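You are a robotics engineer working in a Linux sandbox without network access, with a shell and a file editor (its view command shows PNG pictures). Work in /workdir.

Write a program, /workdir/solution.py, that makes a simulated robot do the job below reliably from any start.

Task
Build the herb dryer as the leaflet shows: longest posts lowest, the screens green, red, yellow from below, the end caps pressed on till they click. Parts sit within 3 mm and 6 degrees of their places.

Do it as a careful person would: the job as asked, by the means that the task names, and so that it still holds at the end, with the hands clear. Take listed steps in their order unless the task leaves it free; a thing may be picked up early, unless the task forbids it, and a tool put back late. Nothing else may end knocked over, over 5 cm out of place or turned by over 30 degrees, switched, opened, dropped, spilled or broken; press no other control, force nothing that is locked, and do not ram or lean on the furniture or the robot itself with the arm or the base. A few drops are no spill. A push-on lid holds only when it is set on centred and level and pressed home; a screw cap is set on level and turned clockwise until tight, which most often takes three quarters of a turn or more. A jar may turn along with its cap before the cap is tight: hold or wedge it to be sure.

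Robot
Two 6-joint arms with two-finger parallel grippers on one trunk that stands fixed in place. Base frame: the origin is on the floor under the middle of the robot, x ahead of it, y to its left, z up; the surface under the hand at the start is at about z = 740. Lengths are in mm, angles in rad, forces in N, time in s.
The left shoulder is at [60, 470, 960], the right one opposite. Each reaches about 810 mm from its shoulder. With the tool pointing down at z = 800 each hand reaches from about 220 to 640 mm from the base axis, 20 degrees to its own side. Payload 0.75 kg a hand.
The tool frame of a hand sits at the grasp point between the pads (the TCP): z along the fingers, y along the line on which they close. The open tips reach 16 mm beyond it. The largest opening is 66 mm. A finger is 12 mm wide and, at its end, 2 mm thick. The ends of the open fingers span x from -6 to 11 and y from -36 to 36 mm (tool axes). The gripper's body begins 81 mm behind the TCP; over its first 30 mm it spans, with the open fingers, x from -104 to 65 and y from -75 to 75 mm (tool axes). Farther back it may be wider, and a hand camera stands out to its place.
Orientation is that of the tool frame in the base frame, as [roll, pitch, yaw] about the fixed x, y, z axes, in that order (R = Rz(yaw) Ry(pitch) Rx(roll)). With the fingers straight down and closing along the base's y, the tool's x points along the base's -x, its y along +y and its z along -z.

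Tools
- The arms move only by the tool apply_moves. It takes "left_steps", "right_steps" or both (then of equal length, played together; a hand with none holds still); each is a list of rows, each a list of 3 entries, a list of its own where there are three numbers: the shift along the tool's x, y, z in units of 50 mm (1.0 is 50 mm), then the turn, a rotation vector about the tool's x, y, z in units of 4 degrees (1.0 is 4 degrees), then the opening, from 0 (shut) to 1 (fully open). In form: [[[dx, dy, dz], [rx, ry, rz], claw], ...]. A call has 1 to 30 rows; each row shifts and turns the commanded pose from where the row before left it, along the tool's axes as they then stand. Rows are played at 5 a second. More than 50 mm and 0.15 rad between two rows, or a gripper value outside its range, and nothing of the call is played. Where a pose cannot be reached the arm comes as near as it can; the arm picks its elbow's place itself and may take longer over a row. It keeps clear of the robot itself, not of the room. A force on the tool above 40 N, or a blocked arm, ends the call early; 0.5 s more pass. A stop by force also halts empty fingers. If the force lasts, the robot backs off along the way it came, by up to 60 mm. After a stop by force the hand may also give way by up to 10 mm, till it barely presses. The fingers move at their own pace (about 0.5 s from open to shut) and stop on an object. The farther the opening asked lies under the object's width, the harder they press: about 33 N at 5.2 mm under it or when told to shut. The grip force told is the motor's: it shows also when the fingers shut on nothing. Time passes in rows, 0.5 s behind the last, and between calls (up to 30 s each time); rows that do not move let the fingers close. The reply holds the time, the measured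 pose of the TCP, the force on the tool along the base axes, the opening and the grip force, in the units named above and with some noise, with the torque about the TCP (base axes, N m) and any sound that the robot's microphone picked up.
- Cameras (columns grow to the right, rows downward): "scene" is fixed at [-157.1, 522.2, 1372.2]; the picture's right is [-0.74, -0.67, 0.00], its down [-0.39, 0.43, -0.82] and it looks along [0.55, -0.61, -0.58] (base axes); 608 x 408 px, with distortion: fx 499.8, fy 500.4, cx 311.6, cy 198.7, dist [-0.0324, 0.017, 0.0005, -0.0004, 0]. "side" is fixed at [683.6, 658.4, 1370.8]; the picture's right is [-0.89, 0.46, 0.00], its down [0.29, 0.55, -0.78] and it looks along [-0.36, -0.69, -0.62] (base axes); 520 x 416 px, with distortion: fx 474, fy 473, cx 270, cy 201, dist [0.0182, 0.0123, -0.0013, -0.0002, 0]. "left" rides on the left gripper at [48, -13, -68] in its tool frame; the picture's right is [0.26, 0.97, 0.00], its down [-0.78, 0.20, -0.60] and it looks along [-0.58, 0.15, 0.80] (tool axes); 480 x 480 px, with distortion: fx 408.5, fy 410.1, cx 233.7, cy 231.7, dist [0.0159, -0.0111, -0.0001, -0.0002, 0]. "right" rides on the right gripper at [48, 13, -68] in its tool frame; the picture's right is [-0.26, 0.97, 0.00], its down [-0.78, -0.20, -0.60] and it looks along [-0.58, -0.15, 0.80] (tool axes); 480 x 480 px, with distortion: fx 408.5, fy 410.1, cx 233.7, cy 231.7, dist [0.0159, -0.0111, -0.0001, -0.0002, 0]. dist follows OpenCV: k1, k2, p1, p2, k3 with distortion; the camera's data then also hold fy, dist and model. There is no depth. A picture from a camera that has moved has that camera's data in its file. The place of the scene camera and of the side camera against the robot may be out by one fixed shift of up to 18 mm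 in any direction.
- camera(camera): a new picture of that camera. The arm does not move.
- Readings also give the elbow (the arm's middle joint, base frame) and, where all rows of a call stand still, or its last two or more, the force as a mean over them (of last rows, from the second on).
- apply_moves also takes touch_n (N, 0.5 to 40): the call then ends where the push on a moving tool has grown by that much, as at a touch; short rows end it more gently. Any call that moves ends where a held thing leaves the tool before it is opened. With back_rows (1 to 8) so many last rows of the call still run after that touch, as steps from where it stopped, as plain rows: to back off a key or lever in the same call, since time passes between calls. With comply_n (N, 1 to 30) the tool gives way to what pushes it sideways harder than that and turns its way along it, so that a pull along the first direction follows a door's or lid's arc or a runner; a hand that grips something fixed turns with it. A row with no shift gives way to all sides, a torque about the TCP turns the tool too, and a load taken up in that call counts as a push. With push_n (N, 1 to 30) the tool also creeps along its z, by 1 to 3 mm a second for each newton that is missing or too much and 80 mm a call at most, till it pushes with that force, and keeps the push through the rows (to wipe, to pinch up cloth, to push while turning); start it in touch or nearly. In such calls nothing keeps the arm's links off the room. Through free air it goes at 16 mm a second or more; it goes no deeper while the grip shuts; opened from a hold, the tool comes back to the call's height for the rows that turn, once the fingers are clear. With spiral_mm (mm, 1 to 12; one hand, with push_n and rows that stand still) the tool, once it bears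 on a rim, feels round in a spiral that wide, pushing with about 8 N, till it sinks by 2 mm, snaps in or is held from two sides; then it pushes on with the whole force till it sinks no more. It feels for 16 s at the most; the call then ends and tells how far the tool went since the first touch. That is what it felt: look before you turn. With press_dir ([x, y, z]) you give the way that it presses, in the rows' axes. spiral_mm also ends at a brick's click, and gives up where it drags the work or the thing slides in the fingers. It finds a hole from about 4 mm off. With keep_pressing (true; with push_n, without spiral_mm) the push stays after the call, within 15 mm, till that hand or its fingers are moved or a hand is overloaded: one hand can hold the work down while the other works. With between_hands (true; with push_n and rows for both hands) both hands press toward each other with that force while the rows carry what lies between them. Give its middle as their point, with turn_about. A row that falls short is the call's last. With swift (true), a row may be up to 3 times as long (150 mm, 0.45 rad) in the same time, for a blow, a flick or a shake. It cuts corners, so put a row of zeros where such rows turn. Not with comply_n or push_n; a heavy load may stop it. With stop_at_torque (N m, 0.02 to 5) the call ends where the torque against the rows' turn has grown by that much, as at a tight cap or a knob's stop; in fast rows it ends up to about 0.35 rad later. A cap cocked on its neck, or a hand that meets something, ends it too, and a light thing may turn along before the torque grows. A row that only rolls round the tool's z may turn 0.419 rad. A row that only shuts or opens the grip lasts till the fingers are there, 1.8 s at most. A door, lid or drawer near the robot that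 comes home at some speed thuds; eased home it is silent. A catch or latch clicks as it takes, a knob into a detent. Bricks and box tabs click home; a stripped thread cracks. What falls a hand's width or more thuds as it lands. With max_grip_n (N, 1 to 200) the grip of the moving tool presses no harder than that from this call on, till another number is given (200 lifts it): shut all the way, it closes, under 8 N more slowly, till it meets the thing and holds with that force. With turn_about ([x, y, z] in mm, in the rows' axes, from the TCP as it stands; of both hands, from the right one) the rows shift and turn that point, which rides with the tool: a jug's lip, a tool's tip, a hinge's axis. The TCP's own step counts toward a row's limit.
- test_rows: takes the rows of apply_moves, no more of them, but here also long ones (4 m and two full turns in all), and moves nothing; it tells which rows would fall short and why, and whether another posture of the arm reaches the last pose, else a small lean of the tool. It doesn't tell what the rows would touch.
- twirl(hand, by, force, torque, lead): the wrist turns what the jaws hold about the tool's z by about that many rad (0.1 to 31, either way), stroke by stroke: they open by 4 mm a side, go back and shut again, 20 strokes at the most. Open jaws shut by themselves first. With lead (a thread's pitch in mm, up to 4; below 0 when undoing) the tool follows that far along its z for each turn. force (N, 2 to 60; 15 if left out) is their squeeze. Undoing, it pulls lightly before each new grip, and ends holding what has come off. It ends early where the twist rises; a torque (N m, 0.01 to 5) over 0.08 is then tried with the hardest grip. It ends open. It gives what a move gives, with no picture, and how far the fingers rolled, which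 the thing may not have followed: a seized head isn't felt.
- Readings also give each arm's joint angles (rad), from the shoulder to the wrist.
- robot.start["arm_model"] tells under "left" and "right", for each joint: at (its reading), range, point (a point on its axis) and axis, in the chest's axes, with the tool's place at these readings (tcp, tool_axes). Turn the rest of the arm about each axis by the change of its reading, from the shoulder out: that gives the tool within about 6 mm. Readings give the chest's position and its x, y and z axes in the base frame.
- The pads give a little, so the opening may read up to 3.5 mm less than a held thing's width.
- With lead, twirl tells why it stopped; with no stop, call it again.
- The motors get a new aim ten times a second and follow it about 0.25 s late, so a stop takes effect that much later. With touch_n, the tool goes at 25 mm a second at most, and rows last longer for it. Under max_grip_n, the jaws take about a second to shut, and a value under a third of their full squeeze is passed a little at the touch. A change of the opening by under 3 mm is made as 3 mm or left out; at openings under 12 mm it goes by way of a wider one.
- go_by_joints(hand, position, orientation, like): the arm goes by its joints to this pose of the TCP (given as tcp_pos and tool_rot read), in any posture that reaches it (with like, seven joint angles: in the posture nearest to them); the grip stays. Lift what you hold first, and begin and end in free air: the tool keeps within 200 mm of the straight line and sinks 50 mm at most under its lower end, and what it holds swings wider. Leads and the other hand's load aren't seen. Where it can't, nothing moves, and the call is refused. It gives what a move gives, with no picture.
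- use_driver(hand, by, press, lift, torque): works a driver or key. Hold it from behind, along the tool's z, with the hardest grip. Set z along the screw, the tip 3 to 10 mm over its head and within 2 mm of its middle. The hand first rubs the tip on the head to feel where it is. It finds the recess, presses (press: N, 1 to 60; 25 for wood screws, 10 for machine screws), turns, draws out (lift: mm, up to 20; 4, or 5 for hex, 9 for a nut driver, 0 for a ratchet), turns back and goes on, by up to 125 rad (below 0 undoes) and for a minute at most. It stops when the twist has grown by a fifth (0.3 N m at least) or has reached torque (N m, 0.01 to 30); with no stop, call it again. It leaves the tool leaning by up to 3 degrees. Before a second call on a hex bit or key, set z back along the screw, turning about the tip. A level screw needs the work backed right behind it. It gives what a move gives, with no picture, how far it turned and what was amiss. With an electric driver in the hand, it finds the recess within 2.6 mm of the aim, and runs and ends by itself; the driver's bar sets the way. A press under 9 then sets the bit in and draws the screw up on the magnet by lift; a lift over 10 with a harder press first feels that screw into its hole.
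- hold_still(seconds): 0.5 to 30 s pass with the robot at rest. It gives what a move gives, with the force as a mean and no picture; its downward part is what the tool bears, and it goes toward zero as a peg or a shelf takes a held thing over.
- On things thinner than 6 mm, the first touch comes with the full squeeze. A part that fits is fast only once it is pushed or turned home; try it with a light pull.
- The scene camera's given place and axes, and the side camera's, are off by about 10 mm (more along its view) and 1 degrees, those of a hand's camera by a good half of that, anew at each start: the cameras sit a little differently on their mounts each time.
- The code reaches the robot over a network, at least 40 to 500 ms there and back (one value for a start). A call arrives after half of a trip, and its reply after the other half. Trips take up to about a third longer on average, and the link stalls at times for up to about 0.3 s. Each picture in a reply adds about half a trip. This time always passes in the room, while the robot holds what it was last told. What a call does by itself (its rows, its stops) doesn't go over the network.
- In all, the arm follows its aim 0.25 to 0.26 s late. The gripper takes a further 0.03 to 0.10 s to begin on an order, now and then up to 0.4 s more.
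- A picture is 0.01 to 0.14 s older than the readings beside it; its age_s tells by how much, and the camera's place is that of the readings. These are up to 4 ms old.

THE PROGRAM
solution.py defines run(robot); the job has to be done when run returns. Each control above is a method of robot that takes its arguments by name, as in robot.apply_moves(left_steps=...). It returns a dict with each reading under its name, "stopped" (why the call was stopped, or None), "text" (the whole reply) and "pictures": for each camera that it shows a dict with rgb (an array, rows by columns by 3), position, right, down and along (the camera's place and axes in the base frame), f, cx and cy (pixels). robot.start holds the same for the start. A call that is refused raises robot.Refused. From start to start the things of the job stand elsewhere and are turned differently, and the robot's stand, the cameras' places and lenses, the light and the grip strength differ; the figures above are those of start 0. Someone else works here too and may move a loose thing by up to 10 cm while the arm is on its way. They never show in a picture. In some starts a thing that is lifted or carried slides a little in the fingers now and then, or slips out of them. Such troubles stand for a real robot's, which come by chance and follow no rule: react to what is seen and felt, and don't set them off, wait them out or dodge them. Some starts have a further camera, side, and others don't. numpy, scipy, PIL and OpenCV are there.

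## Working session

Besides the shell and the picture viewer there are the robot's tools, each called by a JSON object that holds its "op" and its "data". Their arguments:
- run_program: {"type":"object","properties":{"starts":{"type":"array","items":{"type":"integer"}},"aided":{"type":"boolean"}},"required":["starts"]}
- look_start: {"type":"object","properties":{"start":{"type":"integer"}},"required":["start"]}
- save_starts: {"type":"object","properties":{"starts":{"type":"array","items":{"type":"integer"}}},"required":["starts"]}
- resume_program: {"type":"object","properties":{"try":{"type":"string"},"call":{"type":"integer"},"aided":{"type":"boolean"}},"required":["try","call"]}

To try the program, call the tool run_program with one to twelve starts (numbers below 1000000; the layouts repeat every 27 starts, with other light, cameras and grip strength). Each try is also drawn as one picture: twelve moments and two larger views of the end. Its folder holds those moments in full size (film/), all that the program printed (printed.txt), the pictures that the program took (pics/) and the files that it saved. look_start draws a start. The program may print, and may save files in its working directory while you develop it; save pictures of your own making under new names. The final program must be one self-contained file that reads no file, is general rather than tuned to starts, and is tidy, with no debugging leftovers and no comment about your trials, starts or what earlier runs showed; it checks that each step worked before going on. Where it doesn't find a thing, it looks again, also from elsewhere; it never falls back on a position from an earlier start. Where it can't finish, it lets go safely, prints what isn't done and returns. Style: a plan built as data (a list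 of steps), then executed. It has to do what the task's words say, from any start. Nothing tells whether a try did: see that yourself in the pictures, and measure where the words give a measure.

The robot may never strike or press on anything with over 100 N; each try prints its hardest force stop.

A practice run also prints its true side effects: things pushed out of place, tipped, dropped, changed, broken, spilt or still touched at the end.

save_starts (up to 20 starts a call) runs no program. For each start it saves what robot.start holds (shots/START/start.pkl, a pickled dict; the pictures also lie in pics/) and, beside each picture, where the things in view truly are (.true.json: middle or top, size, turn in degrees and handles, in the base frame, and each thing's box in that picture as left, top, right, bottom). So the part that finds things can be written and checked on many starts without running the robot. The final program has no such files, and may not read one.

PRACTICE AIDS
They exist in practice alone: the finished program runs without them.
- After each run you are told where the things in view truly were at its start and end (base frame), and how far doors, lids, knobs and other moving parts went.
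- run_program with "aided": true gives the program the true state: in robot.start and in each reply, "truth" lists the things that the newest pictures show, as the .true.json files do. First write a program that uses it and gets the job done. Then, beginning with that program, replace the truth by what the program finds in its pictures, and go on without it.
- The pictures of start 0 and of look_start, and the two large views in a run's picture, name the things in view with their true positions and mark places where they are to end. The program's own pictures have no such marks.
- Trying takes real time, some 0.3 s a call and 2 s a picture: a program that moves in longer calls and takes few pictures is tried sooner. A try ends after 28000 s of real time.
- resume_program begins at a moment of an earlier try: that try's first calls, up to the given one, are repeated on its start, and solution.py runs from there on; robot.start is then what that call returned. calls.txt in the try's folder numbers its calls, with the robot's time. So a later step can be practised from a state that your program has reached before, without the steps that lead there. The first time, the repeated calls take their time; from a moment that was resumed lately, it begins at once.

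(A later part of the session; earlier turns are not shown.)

```bash
cd /workdir; cat mod/d_vision.py mod/d_xcalib.py mod/e_plan.py
```

```text
# ---------------------------------------------------------------- pictures

Fit = namedtuple("Fit", "pose share seen information")
GAMMA = 2.2
SCATTER = np.vstack([np.zeros(6), np.random.default_rng(0).normal(size=(1000, 6))])


class View:
    """A picture without its distortion, with the camera's pose and the pixels that no finger hides."""

    def __init__(self, picture):
        self.focal = np.array([picture["f"], picture.get("fy", picture["f"])])
        self.centre = np.array([picture["cx"], picture["cy"]])
        self.size = np.array(picture["rgb"].shape[1::-1])
        K = np.array([[self.focal[0], 0, self.centre[0]], [0, self.focal[1], self.centre[1]], [0, 0, 1]])
        lens = np.array(picture.get("dist", np.zeros(5)), float)
        grid = cv2.initUndistortRectifyMap(K, lens, None, K, tuple(self.size.tolist()), cv2.CV_32FC1)
        light = cv2.remap((picture["rgb"].astype(np.float32) / 255) ** GAMMA, *grid, cv2.INTER_CUBIC,
                          borderMode=cv2.BORDER_REPLICATE)
        self.light = np.maximum(cv2.GaussianBlur(light, (0, 0), 0.7), 0)
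        self.image = 255 * self.light ** (1 / GAMMA)
        u, _, vt = np.linalg.svd(np.c_[picture["right"], picture["down"], picture["along"]])
        self.pose = frame(u @ vt, picture["position"])
        self.free = np.ones(light.shape[:2], bool)
        self.fields = {}

    def pixels(self, points):
        """Where points in the camera's axes show."""
        return points[..., :2] / np.maximum(points[..., 2:], 1) * self.focal + self.centre

    def at(self, layer, pixels):
        index = np.clip(np.round(pixels), 0, self.size - 1).astype(int)
        return layer[index[..., 1], index[..., 0]]

    def project(self, points):
        """Where points in the base frame show."""
        return self.pixels(apply(inv(self.pose), points))

    def shows(self, pixels):
        return ((pixels > 3) & (pixels < self.size - 4)).all(-1) & self.at(self.free, pixels)

    def sample(self, pixels):
        flat = pixels.astype(np.float32).reshape(len(pixels), -1, 2)
        found = cv2.remap(self.light, flat, None, cv2.INTER_LINEAR, borderMode=cv2.BORDER_REPLICATE)
        return found.reshape(pixels.shape[:-1] + (3,))

    def field(self, blur):
        """Edge strength (0 to 1) with twice the edge's direction as its phase, spread over `blur` pixels."""
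        if not self.fields:
            smooth = cv2.GaussianBlur(self.image, (0, 0), 0.8)
            gx, gy = (cv2.Sobel(smooth, cv2.CV_32F, dx, 1 - dx) / 8 for dx in (1, 0))
            square = ((gy - 1j * gx) ** 2).sum(2)
            strength = np.sqrt(np.abs(square))
            grain = np.percentile(strength[self.free], 30)
            around = cv2.GaussianBlur(np.minimum(strength, 4 + grain), (0, 0), 4)
            sharp = np.maximum(strength - 0.6 * around - grain, 0)
            self.fields[0] = (square / (strength ** 2 + 1e-6) * sharp / (sharp + 1.5) * self.free).astype(np.complex64)
        if blur not in self.fields:
            pairs = self.fields[0][..., None].view(np.float32)
            self.fields[blur] = cv2.GaussianBlur(pairs, (0, 0), blur).view(np.complex64)[..., 0] * np.hypot(1, blur / 2, dtype=np.float32)
        return self.fields[blur]

    def edges(self, pixels, normals, reach):
        """Offset along each normal to the likeliest edge, and that edge's contrast."""
        steps = np.arange(-reach - 2, reach + 2.01, 0.5)
        across = pixels[:, None] + steps[:, None] * normals[:, None]
        along = normals[:, None, ::-1] * [-1, 1]
        profile = sum(self.sample(across + k * along) for k in (-1, 0, 1)) / 3
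        slope, steps = distance(profile[:, 3:], profile[:, :-3]) / 1.5, (steps[3:] + steps[:-3]) / 2
        peaks = (slope[:, 1:-1] >= slope[:, :-2]) & (slope[:, 1:-1] > slope[:, 2:])
        level = (profile[:, 4:-1] + profile[:, 1:-4]).mean(2) / 2 + 0.004
        contrast = peaks * slope[:, 1:-1] * 255 / GAMMA * level ** (1 / GAMMA - 1)
        merit = np.sqrt(contrast) * np.exp(-0.5 * (steps[1:-1] / (0.8 * reach + 0.5)) ** 2)
        rows, best = np.arange(len(pixels)), merit.argmax(1) + 1
        before, peak, after = (slope[rows, best + k] for k in (-1, 0, 1))
        finer = np.clip(0.5 * (before - after) / np.minimum(before - 2 * peak + after, -1e-9), -0.5, 0.5)
        return steps[best] + 0.5 * finer, contrast[rows, best - 1]

    def match(self, T, outline, blur):
        """For many poses in the camera's axes: the outline's summed edge response and its length in view."""
        field, (width, height) = self.field(blur), self.size
        K = np.array([[self.focal[0], 0, self.centre[0]], [0, self.focal[1], self.centre[1]], [0, 0, 1]])
        points = np.c_[outline.points, np.ones(len(outline.points))].T.astype(np.float32)
        tangents = outline.tangents.T.astype(np.float32)
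        sums, lengths, chunk = np.zeros(len(T)), np.zeros(len(T)), 40000 // points.shape[1] + 1
        for i in range(0, len(T), chunk):
            P = (K @ T[i:i + chunk, :3]).astype(np.float32).transpose(1, 0, 2).reshape(-1, 4)
            x, y, z = (P @ points).reshape(3, -1, points.shape[1])
            dx, dy, dz = (P[:, :3] @ tangents).reshape(3, -1, points.shape[1])
            z = np.maximum(z, 1)
            u, v = x / z, y / z
            way = ((dx - u * dz) + 1j * (dy - v * dz)) / np.float32(self.focal[0])
            inside = (u > 2) & (u < width - 3) & (v > 2) & (v < height - 3)
            index = np.where(inside, (v + 0.5).astype(np.int32) * width + (u + 0.5).astype(np.int32), 0)
            length = np.abs(way) * (inside & self.free.take(index))
            response = (field.take(index) * np.conj(way * way)).real / (np.abs(way) ** 2 + 1e-6)
            sums[i:i + chunk], lengths[i:i + chunk] = (response * length).sum(1), length.sum(1)
        return sums, lengths

    def align(self, outline_from, T, spread, reaches, start=None):
        """Fits a model's pose in the camera's axes to the edges; it is expected within `spread` of T."""
        prior, expected, T = np.diag(np.asarray(spread, float) ** -2), T, T if start is None else start
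        for reach in reaches:
            points, tangents = outline_from(inv(T)[:3, 3])
            seen = apply(T, points)
            pixels = self.pixels(seen)
            way = (self.pixels(seen + 0.01 * tangents @ T[:3, :3].T) - pixels) * 100
            keep = self.shows(pixels) & (seen[:, 2] > 25)
            if keep.sum() < 6:
                return Fit(T, 0.0, 0.0, 0 * prior)
            points, seen, pixels, way = points[keep], seen[keep], pixels[keep], way[keep]
            length = distance(way) * seen[:, 2] / self.focal[0]
            normals = unit(way[:, ::-1] * [1, -1])
            offsets, contrast = self.edges(pixels, normals, reach)
            scaled = normals * self.focal / seen[:, 2:]
            gradient = np.c_[scaled, -(scaled * seen[:, :2]).sum(1) / seen[:, 2]] @ T[:3, :3]
            J, strayed = np.c_[np.cross(points, gradient), gradient], between(expected, T)
            trust, misses = 2 * np.minimum(length, 1) * np.minimum(contrast / 5, 1) ** 2, offsets
            for _ in range(5):
                weights = trust / (1 + (misses / (0.2 * reach + 0.1)) ** 2)
                information = J.T @ (weights[:, None] * J)
                change = np.linalg.solve(information + prior, J.T @ (weights * offsets) - prior @ strayed)
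                misses = offsets - J @ change
            T = T @ nudge(change)
        self.last = pixels, misses, contrast, points
        hits = (np.abs(misses) < 1) * np.minimum(contrast / 3, 1)
        return Fit(T, (hits * length).sum() / length.sum(), length.sum(), information)


def merits(sights, changes, blur, enough=None):
    """How well a model matches for each change of its pose; a sight is a view, an outline and a pose in the camera's axes."""
    sums, lengths = sum(np.array(view.match(T @ changes, outline, blur)) for view, outline, T in sights)
    return sums / (lengths + (enough or 0.3 * lengths.max() + 1e-6))


def climb(sights, spread, blurs):
    """Searches in ever tighter clouds for the change of a model's pose that matches the edges best."""
    middle, shape = np.zeros(6), np.eye(6)
    for blur in blurs:
        tries = middle + SCATTER @ shape.T
        elite = tries[np.argsort(0.002 * (tries ** 2).sum(1) - merits(sights, nudge(tries * spread), blur))[:25]]
        middle = elite[0]
        shape = np.linalg.cholesky(0.7 * np.cov(elite.T) + 0.05 * shape @ shape.T)
    return nudge(middle * spread)


def finger_outline(width):
    """The fingers' straight edges, in the tool's axes."""
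    parts = []
    for side in (1, -1):
        outer, back, near, far, root = np.array([(8.6, 1.9, 16.06), (13.45, 12.5, -8), (8.6, -0.14, 16.06),
                                                 (-1.25, -0.14, 16.06), (-21.6, 5.6, -40)]) * [1, side, 1]
        lines = joined([edge(outer, back, 1.2), edge(near, far, 1.2), edge(far, root, 1.8)])
        parts.append(carried(frame(p=(0, side * width / 2, 0)), lines))
    return joined(parts)


def mask_fingers(view, mount, width):
    """Marks the pixels that the fingers hide."""
    corners = np.array([(8.6, 1.9, 16), (8.6, -0.1, 16), (-1.3, -0.1, 16), (-1.3, 2, 16), (-33, 9, -70),
                        (13.5, 12.5, -8), (18, 3.5, -20), (17, 20, -22)])
    knuckle = np.array([(18, 4, -22), (17, 19, -22), (24, 4.5, -29), (24, 19, -29), (29, 6, -42), (29, 22, -42),
                        (24, 7, -58), (-33, 9, -70), (-33, 40, -70)])
    mask = np.zeros(view.free.shape, np.uint8)
    for side, part in product((1, -1), (corners, knuckle)):
        pixels = view.pixels(apply(inv(mount), (part + [0, width / 2, 0]) * [1, side, 1]))
        cv2.fillConvexPoly(mask, cv2.convexHull(np.round(pixels).astype(np.int32)), 1)
    view.free = cv2.dilate(mask, np.ones((9, 9))) == 0


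# ---------------------------------------------------------------- the hand cameras

Sighting = namedtuple("Sighting", "q pose root")
CALIBRATION_SPREAD = np.array([0.06, 0.008, 0.008, 0.04, 0.04, 0.04, 40, 40, 15, 0.006, 0.006, 0.006, 6, 6, 6])


def grid(*ranges):
    """All combinations of the values from -limit to limit, for each (limit, step)."""
    axes = [np.arange(-int(limit / step), int(limit / step) + 1) * step for limit, step in ranges]
    return np.stack(np.meshgrid(*axes, indexing="ij"), -1).reshape(-1, len(axes))


def about(pivot, outline_from):
    """The same model with `pivot` as its origin."""
    return lambda eye: carried(inv(pivot), outline_from(apply(pivot, eye)))


def best_match(view, T, outline, blur):
    return T[np.argmax(merits([(view, outline, np.eye(4))], T, blur))]


def sighting(q, pose, information, noise):
    loosened = np.linalg.solve(np.eye(6) + information * np.repeat(noise, 3) ** 2, information)
    values, vectors = np.linalg.eigh((loosened + loosened.T) / 2)
    return Sighting(q, pose, np.sqrt(np.maximum(values, 0))[:, None] * vectors.T)


class Eye:
    """A hand camera. From its sightings of the fingers and the plate it calibrates itself and its arm."""

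    def __init__(self, arm):
        self.arm = arm
        self.blank = View(arm.robot.start["pictures"][arm.hand])
        self.told_mount = self.mount = inv(arm.pose()) @ self.blank.pose
        mask_fingers(self.blank, self.mount, FULL_OPENING)
        self.of_fingers, self.of_plate, self.greys = [], [], []
        self.errors = np.zeros(15)

    def look(self):
        arm = self.arm
        arm.order("hold_still", seconds=0.7)
        view = View(arm.robot.camera(camera=arm.hand)["pictures"][arm.hand])
        view.q, view.width, view.grey = arm.q, arm.width, np.median(self.greys or [np.ones(3)], axis=0)
        self.place(view)
        return view

    def place(self, view):
        view.pose = self.arm.pose(view.q) @ self.mount
        mask_fingers(view, self.mount, view.width)

    def would_show(self, camera, points, solids):
        """Which points a picture from this pose of the camera would show."""
        return self.blank.shows(self.blank.pixels(apply(inv(camera), points))) & ~hidden(camera[:3, 3], points, solids)

    def sight_fingers(self, view):
        """Finds the camera's place on the gripper from the edges of the open fingers."""
        view.free, view.fields = np.ones_like(view.free), {}
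        outline = carried(inv(self.mount), finger_outline(view.width))
        start = np.eye(4)
        if not self.of_fingers:
            start = best_match(view, frame(p=grid((15, 0.8), (15, 0.8), (14, 2))), thinned(outline, 50), 3)
        fit = view.align(lambda eye: outline, np.eye(4), [0.008] * 3 + [8] * 3, (8, 6, 4, 3, 2, 2), start)
        if fit.share > 0.6:
            self.of_fingers.append(sighting(None, self.mount @ inv(fit.pose), fit.information, (0.001, 0.15)))
            self.calibrate()
        view.fields = {}
        self.place(view)

    def sight_plate(self, view, plate, start=None):
        """Finds the camera's pose from the plate; true if it showed well."""
        model = about(inv(plate) @ view.pose, PLATE.outline)
        if start is None:
            outline = thinned(model(np.zeros(3)), 120)
            start = best_match(view, frame(rot(grid((0.09, 0.006), (0.09, 0.006), (0.06, 0.02)))), outline, 2.5)
            middle = frame(p=(inv(view.pose) @ plate)[:3, 3])
            sight = view, carried(inv(middle), outline), start @ middle
            start = start @ middle @ climb([sight], [0.02, 0.02, 0.015, 2, 2, 6], (2.5, 2.5, 1.5, 1.5)) @ inv(middle)
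        fit = view.align(model, start, [0.08] * 3 + [30] * 3, (5, 4, 3, 2, 2))
        if fit.share < 0.65 or fit.seen < 100:
            return False
        self.of_plate.append(sighting(view.q, view.pose @ inv(fit.pose), fit.information, (0.0007, 0.2)))
        self.calibrate()
        self.place(view)
        pixels = view.project(apply(plate, np.c_[grid((40, 20), (60, 20)), np.zeros(35)]))
        self.greys += list(view.at(view.image, pixels)[view.shows(pixels)])
        return True

    def misses(self, errors):
        mount, misses = self.told_mount @ nudge(errors[9:]), [errors / CALIBRATION_SPREAD]
        misses += [s.root @ between(mount, s.pose) for s in self.of_fingers]
        if self.of_plate:
            q, poses, roots = (np.array(column) for column in zip(*self.of_plate))
            cameras = shifted(forward(self.arm.hand, q + errors[:6]), errors[6:9]) @ mount
            misses.append((roots @ between(cameras, poses)[..., None]).ravel())
        return np.concatenate(misses)

    def calibrate(self):
        for loss in ("linear", "soft_l1"):
            self.errors = least_squares(self.misses, self.errors, x_scale=CALIBRATION_SPREAD, loss=loss, f_scale=2).x
        self.arm.offsets, self.arm.base = self.errors[:6], self.errors[6:9]
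        self.mount = self.told_mount @ nudge(self.errors[9:])


def find_plate(view):
    """The plate's pose in the camera's axes, or None."""
    spots = grid((260, 6), (420, 6)) + [520, 0]
    spots = np.vstack([np.c_[spots, np.full(len(spots), PLATE_TOP + z)] for z in (-30, 0, 30)])
    brightness = view.image.mean(2)
    plain = cv2.blur(np.abs(view.field(0)), (9, 9)) < 0.12
    grey = plain & (np.ptp(view.image, axis=2) < 0.25 * brightness) & (brightness < 1.2 * np.median(brightness[view.free]))
    middle = np.c_[grid((36, 18), (36, 18)), np.zeros(25)]
    pixels = view.pixels(apply(inv(view.pose), spots[:, None] + middle))
    shown = view.shows(pixels)
    spots = spots[(shown.sum(1) > 18) & ((shown & view.at(grey, pixels)).sum(1) > 0.8 * shown.sum(1))]
    outline, found = joined(rectangle(*PLATE.half, 0, 22)), []
    for yaw in np.radians(np.arange(-90, 90, 6) if len(spots) else []):
        T = inv(view.pose) @ frame(turn(2, yaw), spots)
        sums, lengths = view.match(T, outline, 4)
        merits = sums / (lengths + 8)
        for _ in range(3):
            best = merits.argmax()
            found.append((merits[best], T[best]))
            merits[distance(spots[:, :2], spots[best, :2]) < 60] = -1
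    found.sort(key=lambda candidate: -candidate[0])
    near = [T @ climb([(view, thinned(PLATE.outline(inv(T)[:3, 3]), 120), T)], [0.05, 0.05, 0.04, 8, 8, 12],
                      (4, 4, 2.5, 2.5, 1.5, 1.5)) for _, T in found[:5]]
    fits = [view.align(PLATE.outline, T, [0.08] * 3 + [30] * 3, (5, 4, 3, 2, 2)) for T in near]
    fits = [fit for fit in fits if fit.share > 0.74 and fit.seen > 130]
    return max(fits, key=lambda fit: fit.share).pose if fits else None


# ---------------------------------------------------------------- planning grasps and ways

SPINS = frame(turn(2, np.radians(np.arange(0, 360, 10))))
FAR = 25.0      # gaps wider than this count as free


def least_gaps(T, spheres, solids, floor=TABLE):
    """For each pose, how near its balls (shared, or a set for each pose) come to the solids."""
    centres = (T[:, None, :3, :3] @ spheres[..., :3, None])[..., 0] + T[:, None, :3, 3]
    radii = np.broadcast_to(spheres[..., 3], centres.shape[:2]).ravel()
    centres = centres.reshape(-1, 3)
    gaps = np.minimum(centres[:, 2] - radii - floor, FAR)
    if solids:
        low = np.flatnonzero(centres[:, 2] - radii < max(top_of(solid) for solid in solids) + FAR)
        x, y, z = centres[low].T
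        reach = radii[low] + FAR
        for solid in solids:
            middle, extent = solid.pose[:3, 3], np.abs(solid.pose[:3, :3]) @ solid.half
            near = low[(np.abs(x - middle[0]) < extent[0] + reach) & (np.abs(y - middle[1]) < extent[1] + reach)
                       & (z < middle[2] + extent[2] + reach)]
            gaps[near] = np.minimum(gaps[near], gap_to(solid, centres[near]) - radii[near])
    return gaps.reshape(len(T), spheres.shape[-2])


def opened(hand, opening):
    spheres, opens = GRIPPER[hand]
    return spheres + np.asarray(opening)[..., None, None] * opens[:, None] * [0, 1, 0, 0]


GRIPPER = {hand: gripper_balls(hand) for hand in SIDE}
ALLOWANCE = np.clip((16 - GRIPPER["left"][0][:, 2]) / 6, 0.8, 6)      # the least gap that each ball must keep


def crowding(gaps):
    """The cost of coming near things; infinite at a touch."""
    least = gaps.min(-1)
    return np.where(least > 0, 12 / (2.5 + np.abs(least)), np.inf)


def posture_cost(q):
    margin = joint_margin(q)
    q = np.nan_to_num(q)
    cost = (0.06 / (0.02 + np.abs(margin)) + 0.25 / (0.05 + np.abs(q[..., 4])) + 0.35 / np.maximum(q[..., 2] - 0.2, 0.01)
            + 0.5 * np.abs(q[..., 3]) + 0.15 * np.abs(q[..., 5]))
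    return np.where(margin > 0.02, cost, np.inf)


def way_in(T):
    """The direction from which the open fingers come down on a part."""
    return unit(UP - T[..., :3, 1] * T[..., 2:3, 1])


def stations(arm, kind, pose, grasps, solids):
    """For each grasp of a part at this pose: the cost, and the joint angles of the best posture."""
    T = (pose @ (SPINS if kind.round else SPINS[:1]))[None] @ grasps.pose[:, None]
    q = np.stack([arm.solve(T, bend) for bend in (1, -1)], 2)
    raised = np.stack([arm.solve(shifted(T, 40 * UP), bend) for bend in (1, -1)], 2)
    cost = (posture_cost(q) + posture_cost(raised)) / 2
    cost[np.nan_to_num(np.abs(raised - q).max(-1)) > 0.5] = np.inf
    solids = solids + moved_solids(pose, kind.solids)
    for height in (0, 8, 18, 35):
        g, s = np.nonzero(np.isfinite(cost).any(2))
        if len(g):
            at = shifted(T[g, s], height * way_in(T[g, s]))
            gaps = least_gaps(at, opened(arm.hand, grasps.opening[g]), solids) - ALLOWANCE
            cost[g, s] += crowding(gaps)[:, None] * (0.2 if height else 1)
    cost, q = cost.reshape(len(T), -1), q.reshape(len(T), -1, 6)
    best = np.arange(len(T)), cost.argmin(1)
    return cost[best], q[best]


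def forearm_gaps(arm, q, solids):
    """For each posture, how near the forearm comes to the solids."""
    elbow, wrist, _ = links(arm.hand, q + arm.offsets)
    centres = wrist[:, None] + np.linspace(0.15, 1, 6)[:, None] * (elbow - wrist)[:, None] + arm.base
    spheres = np.concatenate([centres, np.full(centres.shape[:2] + (1,), 38.0)], -1)
    return least_gaps(frame(p=np.zeros((len(q), 3))), spheres, solids).min(1)
```

```bash
cd /workdir; cat mod/f_site.py mod/g_hand.py
```

```text
# ---------------------------------------------------------------- what stands where

BLURS = (4, 2.5, 2.5, 1.5, 1.5)


def unblocked(model, pose, blockers):
    """The model at this pose, less what the blockers hide."""
    blockers = moved_solids(inv(pose), blockers)

    def outline(eye):
        whole = model(eye)
        return chosen(whole, ~hidden(eye, whole.points, blockers))
    return outline


def sights_of(views, model, pose, count):
    """For each view that shows some of the model: the view, its outline there, and its pose in the camera's axes."""
    sights = []
    for view in views:
        T = inv(view.pose) @ pose
        outline = model(inv(T)[:3, 3])
        outline = chosen(outline, distance(view.pixels(apply(T, outline.points)), view.centre) < 0.7 * view.size[0])
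        if view.shows(view.pixels(apply(T, outline.points))).sum() >= 6:
            sights.append((view, thinned(outline, count), T))
    return sights


def locate(view, model, pose, spread, blockers=(), blurs=BLURS):
    """Fits a model that is expected within `spread` of `pose` to a picture."""
    model = unblocked(model, pose, blockers)
    sights = sights_of([view], model, pose, 140)
    if not sights:
        return Fit(pose, 0.0, 0.0, None)
    T = inv(view.pose) @ pose
    fit = view.align(model, T, spread, (4, 3, 2, 2), T @ climb(sights, spread, blurs))
    return fit._replace(pose=view.pose @ fit.pose)


def locate_in(views, model, pose, spread, blockers=(), blurs=BLURS):
    """Fits a model to several pictures, whose cameras may each be a little off."""
    sights = sights_of(views, unblocked(model, pose, blockers), pose, 60)
    if not sights:
        return Fit(pose, 0.0, 0.0, None)
    pose = pose @ climb(sights, spread, blurs)
    fits = [locate(view, model, pose, [0.005, 0.005, 0.005, 1.2, 1.2, 1.2], blockers, ()) for view, _, _ in sights]
    seen, shares = np.array([(fit.seen, fit.share) for fit in fits]).T
    change = (seen * shares) @ between(pose, np.array([fit.pose for fit in fits])) / (seen @ shares + 20)
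    return Fit(pose @ nudge(change), seen @ shares / (seen.sum() + 10), seen.sum(), None)


class Part:
    def __init__(self, kind, pose):
        self.kind, self.pose, self.clicked = kind, pose, False

    @property
    def solids(self):
        return moved_solids(self.pose, self.kind.solids)

    @property
    def middle(self):
        return apply(self.pose, self.kind.height / 2 * UP)

    @property
    def upright(self):
        return self.pose[2, 2] > 0.95

    def find(self, fitter, pictures, spread, blockers):
        """Fits the part with `locate` or `locate_in`; `spread` is about and along the base axes."""
        pivot = inv(self.pose) @ frame(p=self.middle)
        fit = fitter(pictures, about(pivot, self.kind.outline), self.pose @ pivot, spread, blockers)
        return fit._replace(pose=fit.pose @ inv(pivot))

    def overlaps(self, other):
        points = apply(self.pose, self.kind.balls[:, :3])
        return any((gap_to(solid, points) - self.kind.balls[:, 3]).min() < -5 for solid in other.solids)


def assembly(parts, origin):
    """The outline of several parts as one model about `origin`."""
    def outline(eye):
        poses = [inv(origin) @ part.pose for part in parts]
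        whole = joined([carried(T, part.kind.outline(apply(inv(T), eye))) for part, T in zip(parts, poses)])
        solids = [solid for part, T in zip(parts, poses) for solid in moved_solids(T, part.kind.solids)]
        return chosen(whole, ~hidden(eye, whole.points, solids))
    return outline


def solids_of(parts, *without):
    return [solid for part in parts if part not in without for solid in part.solids]


def floor_under(points, solids):
    """The points, set down on the highest solid under each."""
    z = np.full(len(points), TABLE)
    for solid in solids:
        near = np.flatnonzero(distance(points[:, :2], solid.pose[:2, 3]) < distance(solid.half))
        over = near[gap_to(solid, np.c_[points[near, :2], np.full(len(near), solid.pose[2, 3])]) < 0]
        z[over] = np.maximum(z[over], top_of(solid))
    return np.c_[points[:, :2], z]


def tinted(views, colour, points):
    """Which points have about this colour in the pictures that show them."""
    votes, counts = np.zeros((2, len(points)))
    for view in views:
        pixels = view.project(points)
        ratio = np.log((view.at(view.image, pixels) + 4) / (view.grey * colour + 4))
        shade, shown = ratio.mean(1), view.shows(pixels)
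        votes += shown & (np.hypot(distance(ratio - shade[:, None]) / 0.33, shade / 0.6) < 1)
        counts += shown
    return votes > 0.39 * counts


def candidates(views, kind, spots, fallen, count):
    """The parts of this kind, resting at some of the spots, that match the pictures best."""
    rests, found = kind.rests(fallen), []
    coloured = {height: spots[tinted(views, kind.colour, spots + height * UP)] for height in {height for _, height in rests}}
    for R, height in rests:
        anchors = coloured[height] + height * UP
        cells = np.floor(anchors / (70 if kind.round else 250)) @ [1, 100, 10000]
        for cell in np.unique(cells):
            here = anchors[cells == cell]
            pose = frame(R, here.mean(0) - R @ kind.anchor)
            sights = sights_of(views, kind.outline, pose, 36)
            if sights:
                changes = frame(p=(here - here.mean(0)) @ R)
                merit = merits(sights, changes, 2.5, 20)
                found += [(merit[i], pose @ changes[i]) for i in np.argsort(-merit)[:40]]
    parts = []
    for _, pose in sorted(found, key=lambda entry: -entry[0]):
        if all(distance(Part(kind, pose).middle, part.middle) > 12 for part in parts):
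            parts.append(Part(kind, pose))
            if len(parts) == count:
                break
    return parts


def search_round(views, model, pose):
    """Fits a level model that may lie far from `pose`."""
    changes = grid((0.5, 0.025), (130, 4), (130, 4))
    changes = frame(turn(2, changes[:, 0]), np.c_[changes[:, 1:], np.zeros(len(changes))])
    pose = pose @ changes[merits(sights_of(views, model, pose, 30), changes, 4).argmax()]
    return locate_in(views, model, pose, [1e-4, 1e-4, 0.012, 3, 3, 0.1])


class Site:
    """The mat, the dryer as far as it is built, the loose parts, and the room that the arms keep out of."""

    def __init__(self):
        self.mat, self.room, self.dryer, self.loose = None, None, [], []
        self.keep_out = [box((560, -900, 0), (1500, 900, 950))]

    def solids(self, *without):
        return self.keep_out + solids_of(filter(None, [self.mat] + self.dryer + self.loose), *without)

    def blockers(self, *without):
        return solids_of(self.dryer + self.loose, *without)

    def bearing(self):
        """The parts that make up the dryer's top, on which the next part is set."""
        top = max(i for i, part in enumerate(self.dryer) if part.kind is PLATE or not part.kind.round)
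        return self.dryer[top:]

    def missing(self, kind):
        return kind.count - sum(part.kind is kind for part in self.dryer + self.loose)

    def find_mat(self, views):
        """Finds the mat, and keeps the arms away from whatever stands round it."""
        fit = search_round(views, MAT_SLAB.outline, shifted(self.dryer[0].pose, (MAT - PLATE_TOP) * UP))
        LOG_('mat', fit.share, between(self.dryer[0].pose, fit.pose))
        if fit.share < 0.5:
            raise Trouble("the mat does not show")
        self.mat, (a, b) = Part(MAT_SLAB, fit.pose), MAT_SLAB.half
        round_it = [box((a + 68, -900, -12), (900, 900, 200))]
        for side in (1, -1):
            round_it += [box((a + 25, side * b, -12), (900, side * 900, 130)), box((-a, side * (b + 45), -12), (a, side * 900, 25))]
        self.keep_out = moved_solids(fit.pose, round_it)

    def check_dryer(self, views):
        """Finds the dryer again; returns those of its top parts that are not in their places, and forgets them."""
        plate = self.dryer[0].pose
        model = assembly(self.dryer, plate)
        fit = locate_in(views, model, plate, [1e-4, 1e-4, 0.01, 2, 2, 0.1])
        LOG_('dryer', fit.share, between(plate, fit.pose))
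        if fit.share < 0.6:
            fit = max(fit, search_round(views, model, plate), key=lambda fit: fit.share)
            LOG_('dryer', fit.share, between(plate, fit.pose))
        if fit.share < 0.4:
            raise Trouble("the dryer does not show")
        if distance(between(plate, fit.pose) * [0, 0, 100, 1, 1, 0]) > 2:
            for part in self.dryer:
                part.pose = fit.pose @ inv(plate) @ part.pose
        top = self.bearing()[1:] or self.dryer[1:][-1:]
        astray = [part for part in top if not self.in_place(part, locate_in, views)]
        self.dryer = [part for part in self.dryer if part not in astray]
        return astray

    def in_place(self, part, fitter, pictures, blockers=()):
        fit = part.find(fitter, pictures, [0.02, 0.02, 0.02, 1.5, 1.5, 1.5], self.blockers(part) + list(blockers))
        off = motion(part.pose, fit.pose)
        LOG_('  end', fit.share, fit.seen, off * [57, 57, 57, 1, 1, 1])
        return fit.share > 0.6 and distance(off[3:]) < 3.5 and distance(off[:3]) < 0.07

    def find_parts(self, views, kinds, suspects=()):
        """Adds to the loose parts those that are missing and show in the pictures; upright ones first."""
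        points = apply(self.mat.pose, np.c_[grid((290, 3), (510, 3)), np.zeros(193 * 341)])
        for fallen, least in ((False, 0.7), (True, 0.57)):
            blockers, fits = self.blockers(), []
            spots = floor_under(points, self.mat.solids + blockers)
            for kind in filter(self.missing, kinds):
                parts = candidates(views, kind, spots, fallen, 2 * self.missing(kind) + 4 * fallen + 1)
                for part in parts + [part for part in suspects if fallen and part.kind is kind]:
                    for tilt, sink, doubt in [(0.002 if kind.round else 0.01, 0.5, 0), (0.12, 4, 0.05)][:1 + fallen]:
                        fit = part.find(locate_in, views, [tilt, tilt, 0.06, 3, 3, sink], blockers)
                        fits.append((fit.share - doubt, Part(kind, fit.pose), fit.seen))
            for share, part, seen in sorted(fits, key=lambda entry: -entry[0]):
                take = share > least and self.missing(part.kind) and not any(map(part.overlaps, self.dryer + self.loose))
                LOG_('  +' if take else '  -', part.kind.name, share, seen, part.middle, part.pose[:3, 2], 'over' * any(map(part.overlaps, self.dryer + self.loose)))
                if take:
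                    self.loose.append(part)

    def find_room(self, views):
        """Notes how far the bare mat reaches round each of its points."""
        points = apply(self.mat.pose, np.c_[grid(*zip(MAT_SLAB.half, (2, 2))), np.zeros(171 * 401)])
        plain, counts = np.zeros((2, len(points)))
        for view in views:
            pixels = view.project(points)
            plain += view.shows(pixels) & (view.at(cv2.blur(np.abs(view.field(0)), (3, 3)), pixels) < 0.25)
            counts += view.shows(pixels)
        bare = (plain > 0.6 * counts) & (floor_under(points, self.blockers())[:, 2] < MAT)
        self.room = 2 * cv2.distanceTransform(np.pad(bare.reshape(171, 401), 1).astype(np.uint8), cv2.DIST_L2, 5)[1:-1, 1:-1]

    def room_at(self, points):
        index = np.round((apply(inv(self.mat.pose), points)[:, :2] + MAT_SLAB.half) / 2).astype(int)
        return self.room[tuple(np.clip(index, 0, np.array(self.room.shape) - 1).T)]


# ---------------------------------------------------------------- one hand at work

ROUND_WEIGHTS = np.array([25, 25, 4, 1, 1, 0.5])       # how much an error of turn and of place counts
FRAME_WEIGHTS = np.array([50, 50, 80, 1, 1, 0.5])
PROBES = np.array([(0, 0, 0)] * 3 + [(1.2 * np.cos(a), 1.2 * np.sin(a), 0) for a in 2.5 * np.arange(7)])
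WIDE = 22.0     # the gap that an arm keeps while it swings


class Hand(Arm):
    """An arm with its camera and the part that it holds."""

    def __init__(self, robot, hand, site):
        super().__init__(robot, hand)
        self.eye = Eye(self)
        self.site, self.part, self.held, self.grasp, self.pinched = site, None, None, None, None

    def body(self, margin=0):
        """The arm as solids; the gripper's come last."""
        elbow, wrist, _ = links(self.hand, self.q)
        limbs = [box(p - 42, p + 42) for p in np.linspace(elbow, wrist, 5) + self.base]
        gap = self.width / 2
        gripper = [box((-110, -75, -200), (65, 75, -70)), box((-32, -gap - 24, -70), (30, gap + 24, -18)),
                   box((-16, -gap - 13, -18), (19, gap + 13, 16))]
        return [solid._replace(half=solid.half + margin) for solid in limbs + moved_solids(self.pose(), gripper)]

    def gaps(self, path, solids):
        """For each posture, how near the arm and its load come to the solids."""
        spheres = opened(self.hand, self.opening)
        if self.part:
            spheres = np.vstack([spheres, np.c_[apply(self.held, self.part.kind.balls[:, :3]), self.part.kind.balls[:, 3]]])
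        return np.minimum(least_gaps(self.pose(path), spheres, solids).min(1), forearm_gaps(self, path, solids))

    def exits(self, q, solids):
        """Joint paths from posture q into free air: straight up, and then with the arm drawn in."""
        rising, found = [q], []
        while len(rising) < 9:
            higher = self.solve_near(shifted(self.pose(rising[-1]), 25 * UP), rising[-1])
            if joint_margin(higher) < 0.01 or np.abs(higher - rising[-1]).max() > 0.3:
                break
            rising.append(higher)
        for count in range(1, len(rising) + 1):
            drawn_in = rising[count - 1] + np.arange(1, 13)[:, None] * [0, -0.08, 0.04, 0, 0, 0]
            path = np.vstack([rising[:count], drawn_in[joint_margin(drawn_in) > 0.01]])
            gaps = self.gaps(path, solids)
            fine = np.minimum.accumulate(gaps) > min(gaps[0], 8) - 1
            found += [path[:end] for end in range(count, len(path) + 1, 3) if fine[end - 1] and gaps[end - 1] > WIDE]
        return sorted(found, key=len)[:12] + found[-3:]

    def route(self, start, goal, solids):
        """The shortest way out, across and in that keeps well clear of the solids, or None."""
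        for out, back in sorted(product(self.exits(start, solids), self.exits(goal, solids)), key=lambda pair: sum(map(len, pair))):
            count = int(np.abs(back[-1] - out[-1]).max() / 0.04) + 2
            if self.gaps(np.linspace(out[-1], back[-1], count), solids).min() > WIDE:
                return out, back[::-1]
        return None

    def travel(self, *goals):
        """Goes to the first of these postures to which there is a free way."""
        solids = self.site.solids() + self.other.body()
        way = next(filter(None, (self.route(self.q, goal, solids) for goal in goals)), None)
        if not way:
            raise Trouble("no free way")
        up, down = way
        if len(up) > 1:
            self.follow(up[1:])
        self.swing(down[0])
        if len(down) > 1:
            self.follow(down[1:])

    def park(self):
        q = inverse(self.hand, frame(turn(2, -0.3 * SIDE[self.hand]) @ turn(1, np.pi), [330, 420 * SIDE[self.hand], 1070]))
        if distance(self.q, q) > 0.2:
            self.travel(q)

    def vantages(self, target, ranges, keep_out=()):
        """Postures in free air from which the camera looks at the target."""
        heading = np.arctan2(*(target - SHOULDER[self.hand])[1::-1])
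        away, tilt, yaw, roll = np.array(list(product(ranges, np.arange(-0.2, 1, 0.22), (-0.9, -0.45, 0, 0.45, 0.9),
                                                      (-1.2, -0.6, 0, 0.6, 1.2)))).T
        R = turn(2, heading + yaw) @ turn(1, np.pi - tilt) @ turn(2, roll)
        sight = apply(self.eye.mount, away[:, None] * unit([0, -0.12, 1]))
        q = self.solve(frame(R, target - (R @ sight[..., None])[..., 0]), 1)
        q = q[(joint_margin(q) > 0.1) & (np.abs(q[:, 3]) < 1.5) & (q[:, 4] > 0.2)]
        return q[self.gaps(q, self.site.solids() + self.other.body() + list(keep_out)) >= FAR]

    def watch(self, goal):
        """Goes to where the camera has the best view of the other hand's load and of what it is set on."""
        keep_out = [box(goal[:3, 3] - [95, 120, 60], goal[:3, 3] + [95, 120, 70])] + self.other.body(25)
        options = self.vantages(goal[:3, 3] + 15 * UP, (210, 260, 320), keep_out)
        points = np.vstack([apply(goal, CORNERS + z * UP) for z in (-20, 5, 25, 60)])
        costs = []
        for q in options:
            camera = self.pose(q) @ self.eye.mount
            away = camera[:3, 3] - goal[:3, 3]
            costs.append(distance(away) / 80 + 8 * abs(unit(away)[2] - 0.62) + 0.3 * posture_cost(q)
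                         - 0.4 * self.eye.would_show(camera, points, self.other.body()[-2:]).sum())
        self.grip(FULL_OPENING)
        self.travel(*options[np.argsort(costs)[:4]])

    def settle(self, held, goal, weights, within):
        """Trims the arm's place until the pose that rides on the tool is near enough to its goal."""
        for _ in range(3):
            if distance(weights * motion(self.pose() @ held, goal)) < within:
                return
            self.trim(held, goal, weights)

    def pick(self, part, grasp, q):
        """Looks closely at a part, grips it and lifts it."""
        T = self.pose(q)
        self.travel(self.solve_near(shifted(T, 45 * way_in(T)), q))
        self.grip(grasp.opening + 10)
        fit = part.find(locate, self.eye.look(), [0.012, 0.012, 0.04, 3, 3, 0.7], self.site.blockers(part))
        LOG_('pick', fit.share, fit.seen, fit.pose[:3, 3] - part.pose[:3, 3])
        if fit.share < 0.6:
            raise Trouble("the %s is not where it was seen" % part.kind.name)
        part.pose, T = fit.pose, fit.pose @ inv(part.pose) @ T
        self.opening = grasp.opening
        self.go(shifted(T, 14 * way_in(T)), 12)
        self.go(shifted(T, 2 * way_in(T)), 6)
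        self.settle(np.eye(4), T, np.array([20, 20, 20, 1, 1, 0.7]), 1.5)
        LOG_('at', between(T, self.pose())[3:])
        self.grip(0, max_grip_n=part.kind.squeeze)
        self.order("hold_still", seconds=0.5)
        if not -4.5 < self.width - grasp.width < 2:
            self.let_go(grasp.opening)
            raise Trouble("the fingers missed the %s" % part.kind.name)
        self.part, self.held, self.grasp = part, inv(self.pose()) @ part.pose, grasp
        self.site.loose.remove(part)
        self.pinched = (inv(self.pose()) @ T)[:3, 3] + [3.5, 0, 8]
        self.held[1, 3] -= self.pinched[1]
        self.pinched[1] = 0
        self.go(shifted(self.pose(), 35 * UP), 10)
        LOG_('width', self.width)
        if part.kind.round:
            self.held = inv(self.pose()) @ self.find_load(self.eye.look(), 1)

    def load(self):
        return self.pose() @ self.held

    def find_load(self, view, slack, blockers=()):
        """The pose of the held part in a picture; it may have slid in the fingers."""
        pivot = frame(p=self.pinched)
        model = about(inv(self.held) @ pivot, self.part.kind.outline)
        spread = np.array([0.03, 0.08, 0.03, 2.5, 0.7, 2.5] if self.part.kind.round else [0.05, 0.08, 0.03, 3, 3, 3])
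        fits = []
        for wider in (slack, 1.5, 3):
            fits.append(locate(view, model, self.pose() @ pivot, spread * wider, blockers, (6, 4, 4, 2.5, 2.5, 1.5, 1.5)))
            if fits[-1].share > 0.75:
                break
        fit = max(fits, key=lambda fit: fit.share)
        change = between(self.pose() @ pivot, fit.pose)
        LOG_('load', len(fits), fit.share, fit.seen, np.degrees(change[:3]), change[3:])
        if fit.share < 0.5:
            raise Trouble("the %s does not show in the hand" % self.part.kind.name)
        return fit.pose @ inv(pivot) @ self.held

    def find_goal(self, view, goal, blockers):
        """Where a goal on the dryer lies in a picture."""
        bearing = self.site.bearing()
        fit = locate(view, assembly(bearing, goal), goal, [0.005, 0.005, 0.01, 2, 2, 1.5],
                     blockers + self.site.blockers(*bearing))
        LOG_('goal', fit.share, fit.seen, fit.pose[:3, 3] - goal[:3, 3], np.degrees(between(goal, fit.pose)[:3]))
        if fit.share < 0.3 and fit.seen > 60:
            raise Trouble("the dryer is not where it was seen")
        return fit.pose if fit.share > 0.5 else goal

    def sight(self, goal, slack=0.6):
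        """Measures the load and its goal, a round part by this hand's camera and a frame by the other's."""
        kind = self.part.kind
        view, gripper = (self.eye.look(), []) if kind.round else (self.other.eye.look(), self.body()[-3:])
        seen = self.find_load(view, slack, gripper)
        there = self.find_goal(view, goal, gripper + moved_solids(seen, kind.solids))
        if kind.round:
            self.held = inv(self.pose()) @ seen
            return self.facing(frame(goal[:3, :3], there[:3, 3]))
        self.held = inv(self.pose()) @ goal @ inv(there) @ seen
        return goal

    def facing(self, goal):
        """The goal, turned about its axis as the held part is if that part is round."""
        if not self.part.kind.round:
            return goal
        R = goal[:3, :3].T @ self.load()[:3, :3]
        return goal @ frame(turn(2, np.arctan2(R[1, 0] - R[0, 1], R[0, 0] + R[1, 1])))

    def carry(self, pose, step=20.0, free=True):
        self.go(pose @ inv(self.held), step, free)

    def seat(self, place, pin, q):
        """Threads the held part onto pins of this length, trying round the aim until it goes down."""
        kind = self.part.kind
        weights = ROUND_WEIGHTS if kind.round else FRAME_WEIGHTS
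        self.travel(self.solve_near(shifted(self.pose(q), (pin + 35) * UP), q))
        if not kind.round:
            self.other.watch(place)
            self.sight(place, 1)
        for attempt, aside in enumerate(PROBES):
            if distance(between(self.facing(place) @ inv(self.held), self.pose(q))[:3]) > 0.35:
                raise Trouble("the %s has turned in the fingers" % kind.name)
            self.carry(shifted(self.facing(place), (pin + 10) * UP), 8)
            goal = shifted(self.sight(place), aside)
            off = lambda: motion(goal, self.load()) * [57, 57, 57, 1, 1, 1]
            self.carry(shifted(goal, (pin + 5) * UP))
            self.settle(self.held, shifted(goal, (pin + 3.5) * UP), weights, 1.3)
            LOG_('hover', attempt, off())
            for depth in (3, 7):
                self.trim(self.held, shifted(goal, (pin - depth) * UP), weights, free=False)
                LOG_('  down', off(), self.force)
            if self.load()[2, 3] - goal[2, 3] < pin - 4:
                self.carry(shifted(goal, -UP), 6, free=False)
                LOG_('  seat', off(), self.force)
                goal = self.sight(place)
                LOG_('  seen', off())
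                if self.load()[2, 3] - goal[2, 3] < pin - 5:
                    return
        raise Trouble("the %s does not go onto its pins" % kind.name)

    def set_down(self, pose, q):
        """Lowers the held part to a free spot and lets go of it."""
        self.travel(self.solve_near(shifted(self.pose(q), 40 * UP), q))
        if self.part.kind.round:
            self.held = inv(self.pose()) @ self.find_load(self.eye.look(), 0.6)
        pose = self.facing(pose)
        self.carry(shifted(pose, 12 * UP), 10)
        self.carry(shifted(pose, 2 * UP), 4, free=False)
        for _ in range(2):
            self.trim(self.held, shifted(pose, -0.5 * UP), np.array([30, 30, 30, 0.4, 0.4, 1]), free=False)
            LOG_('  set', motion(pose, self.load()) * [57, 57, 57, 1, 1, 1], self.force)
        self.leave(self.site.loose, shifted(pose, motion(pose, self.load())[3:] * [1, 1, 0]))

    def leave(self, parts, pose):
        """Lets go of the held part, which now belongs to `parts` and stands at this pose."""
        self.part.pose = pose
        parts.append(self.part)
        self.part = None
        self.let_go(self.grasp.opening)

    def let_go(self, opening):
        self.grip(opening)
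        T = self.pose()
        self.go(shifted(T, 45 * way_in(T)), 10)

    def press(self, cap, q):
        """Presses a cap home with the shut fingertips."""
        T = self.pose(q)
        self.grip(0)
        self.travel(self.solve_near(shifted(T, 25 * UP), q))
        self.go(shifted(T, 5 * UP), 10)
        self.settle(np.eye(4), shifted(T, 2 * UP), np.array([10, 10, 4, 1, 1, 0.5]), 1.5)
        self.go(shifted(T, -5 * UP), 3, free=False)
        LOG_('touch', motion(T, self.pose())[3:], self.force)
        self.bear_down(np.arange(6, 35, 4), lambda: cap.clicked)
        self.go(shifted(self.pose(), 30 * UP), 10)
```

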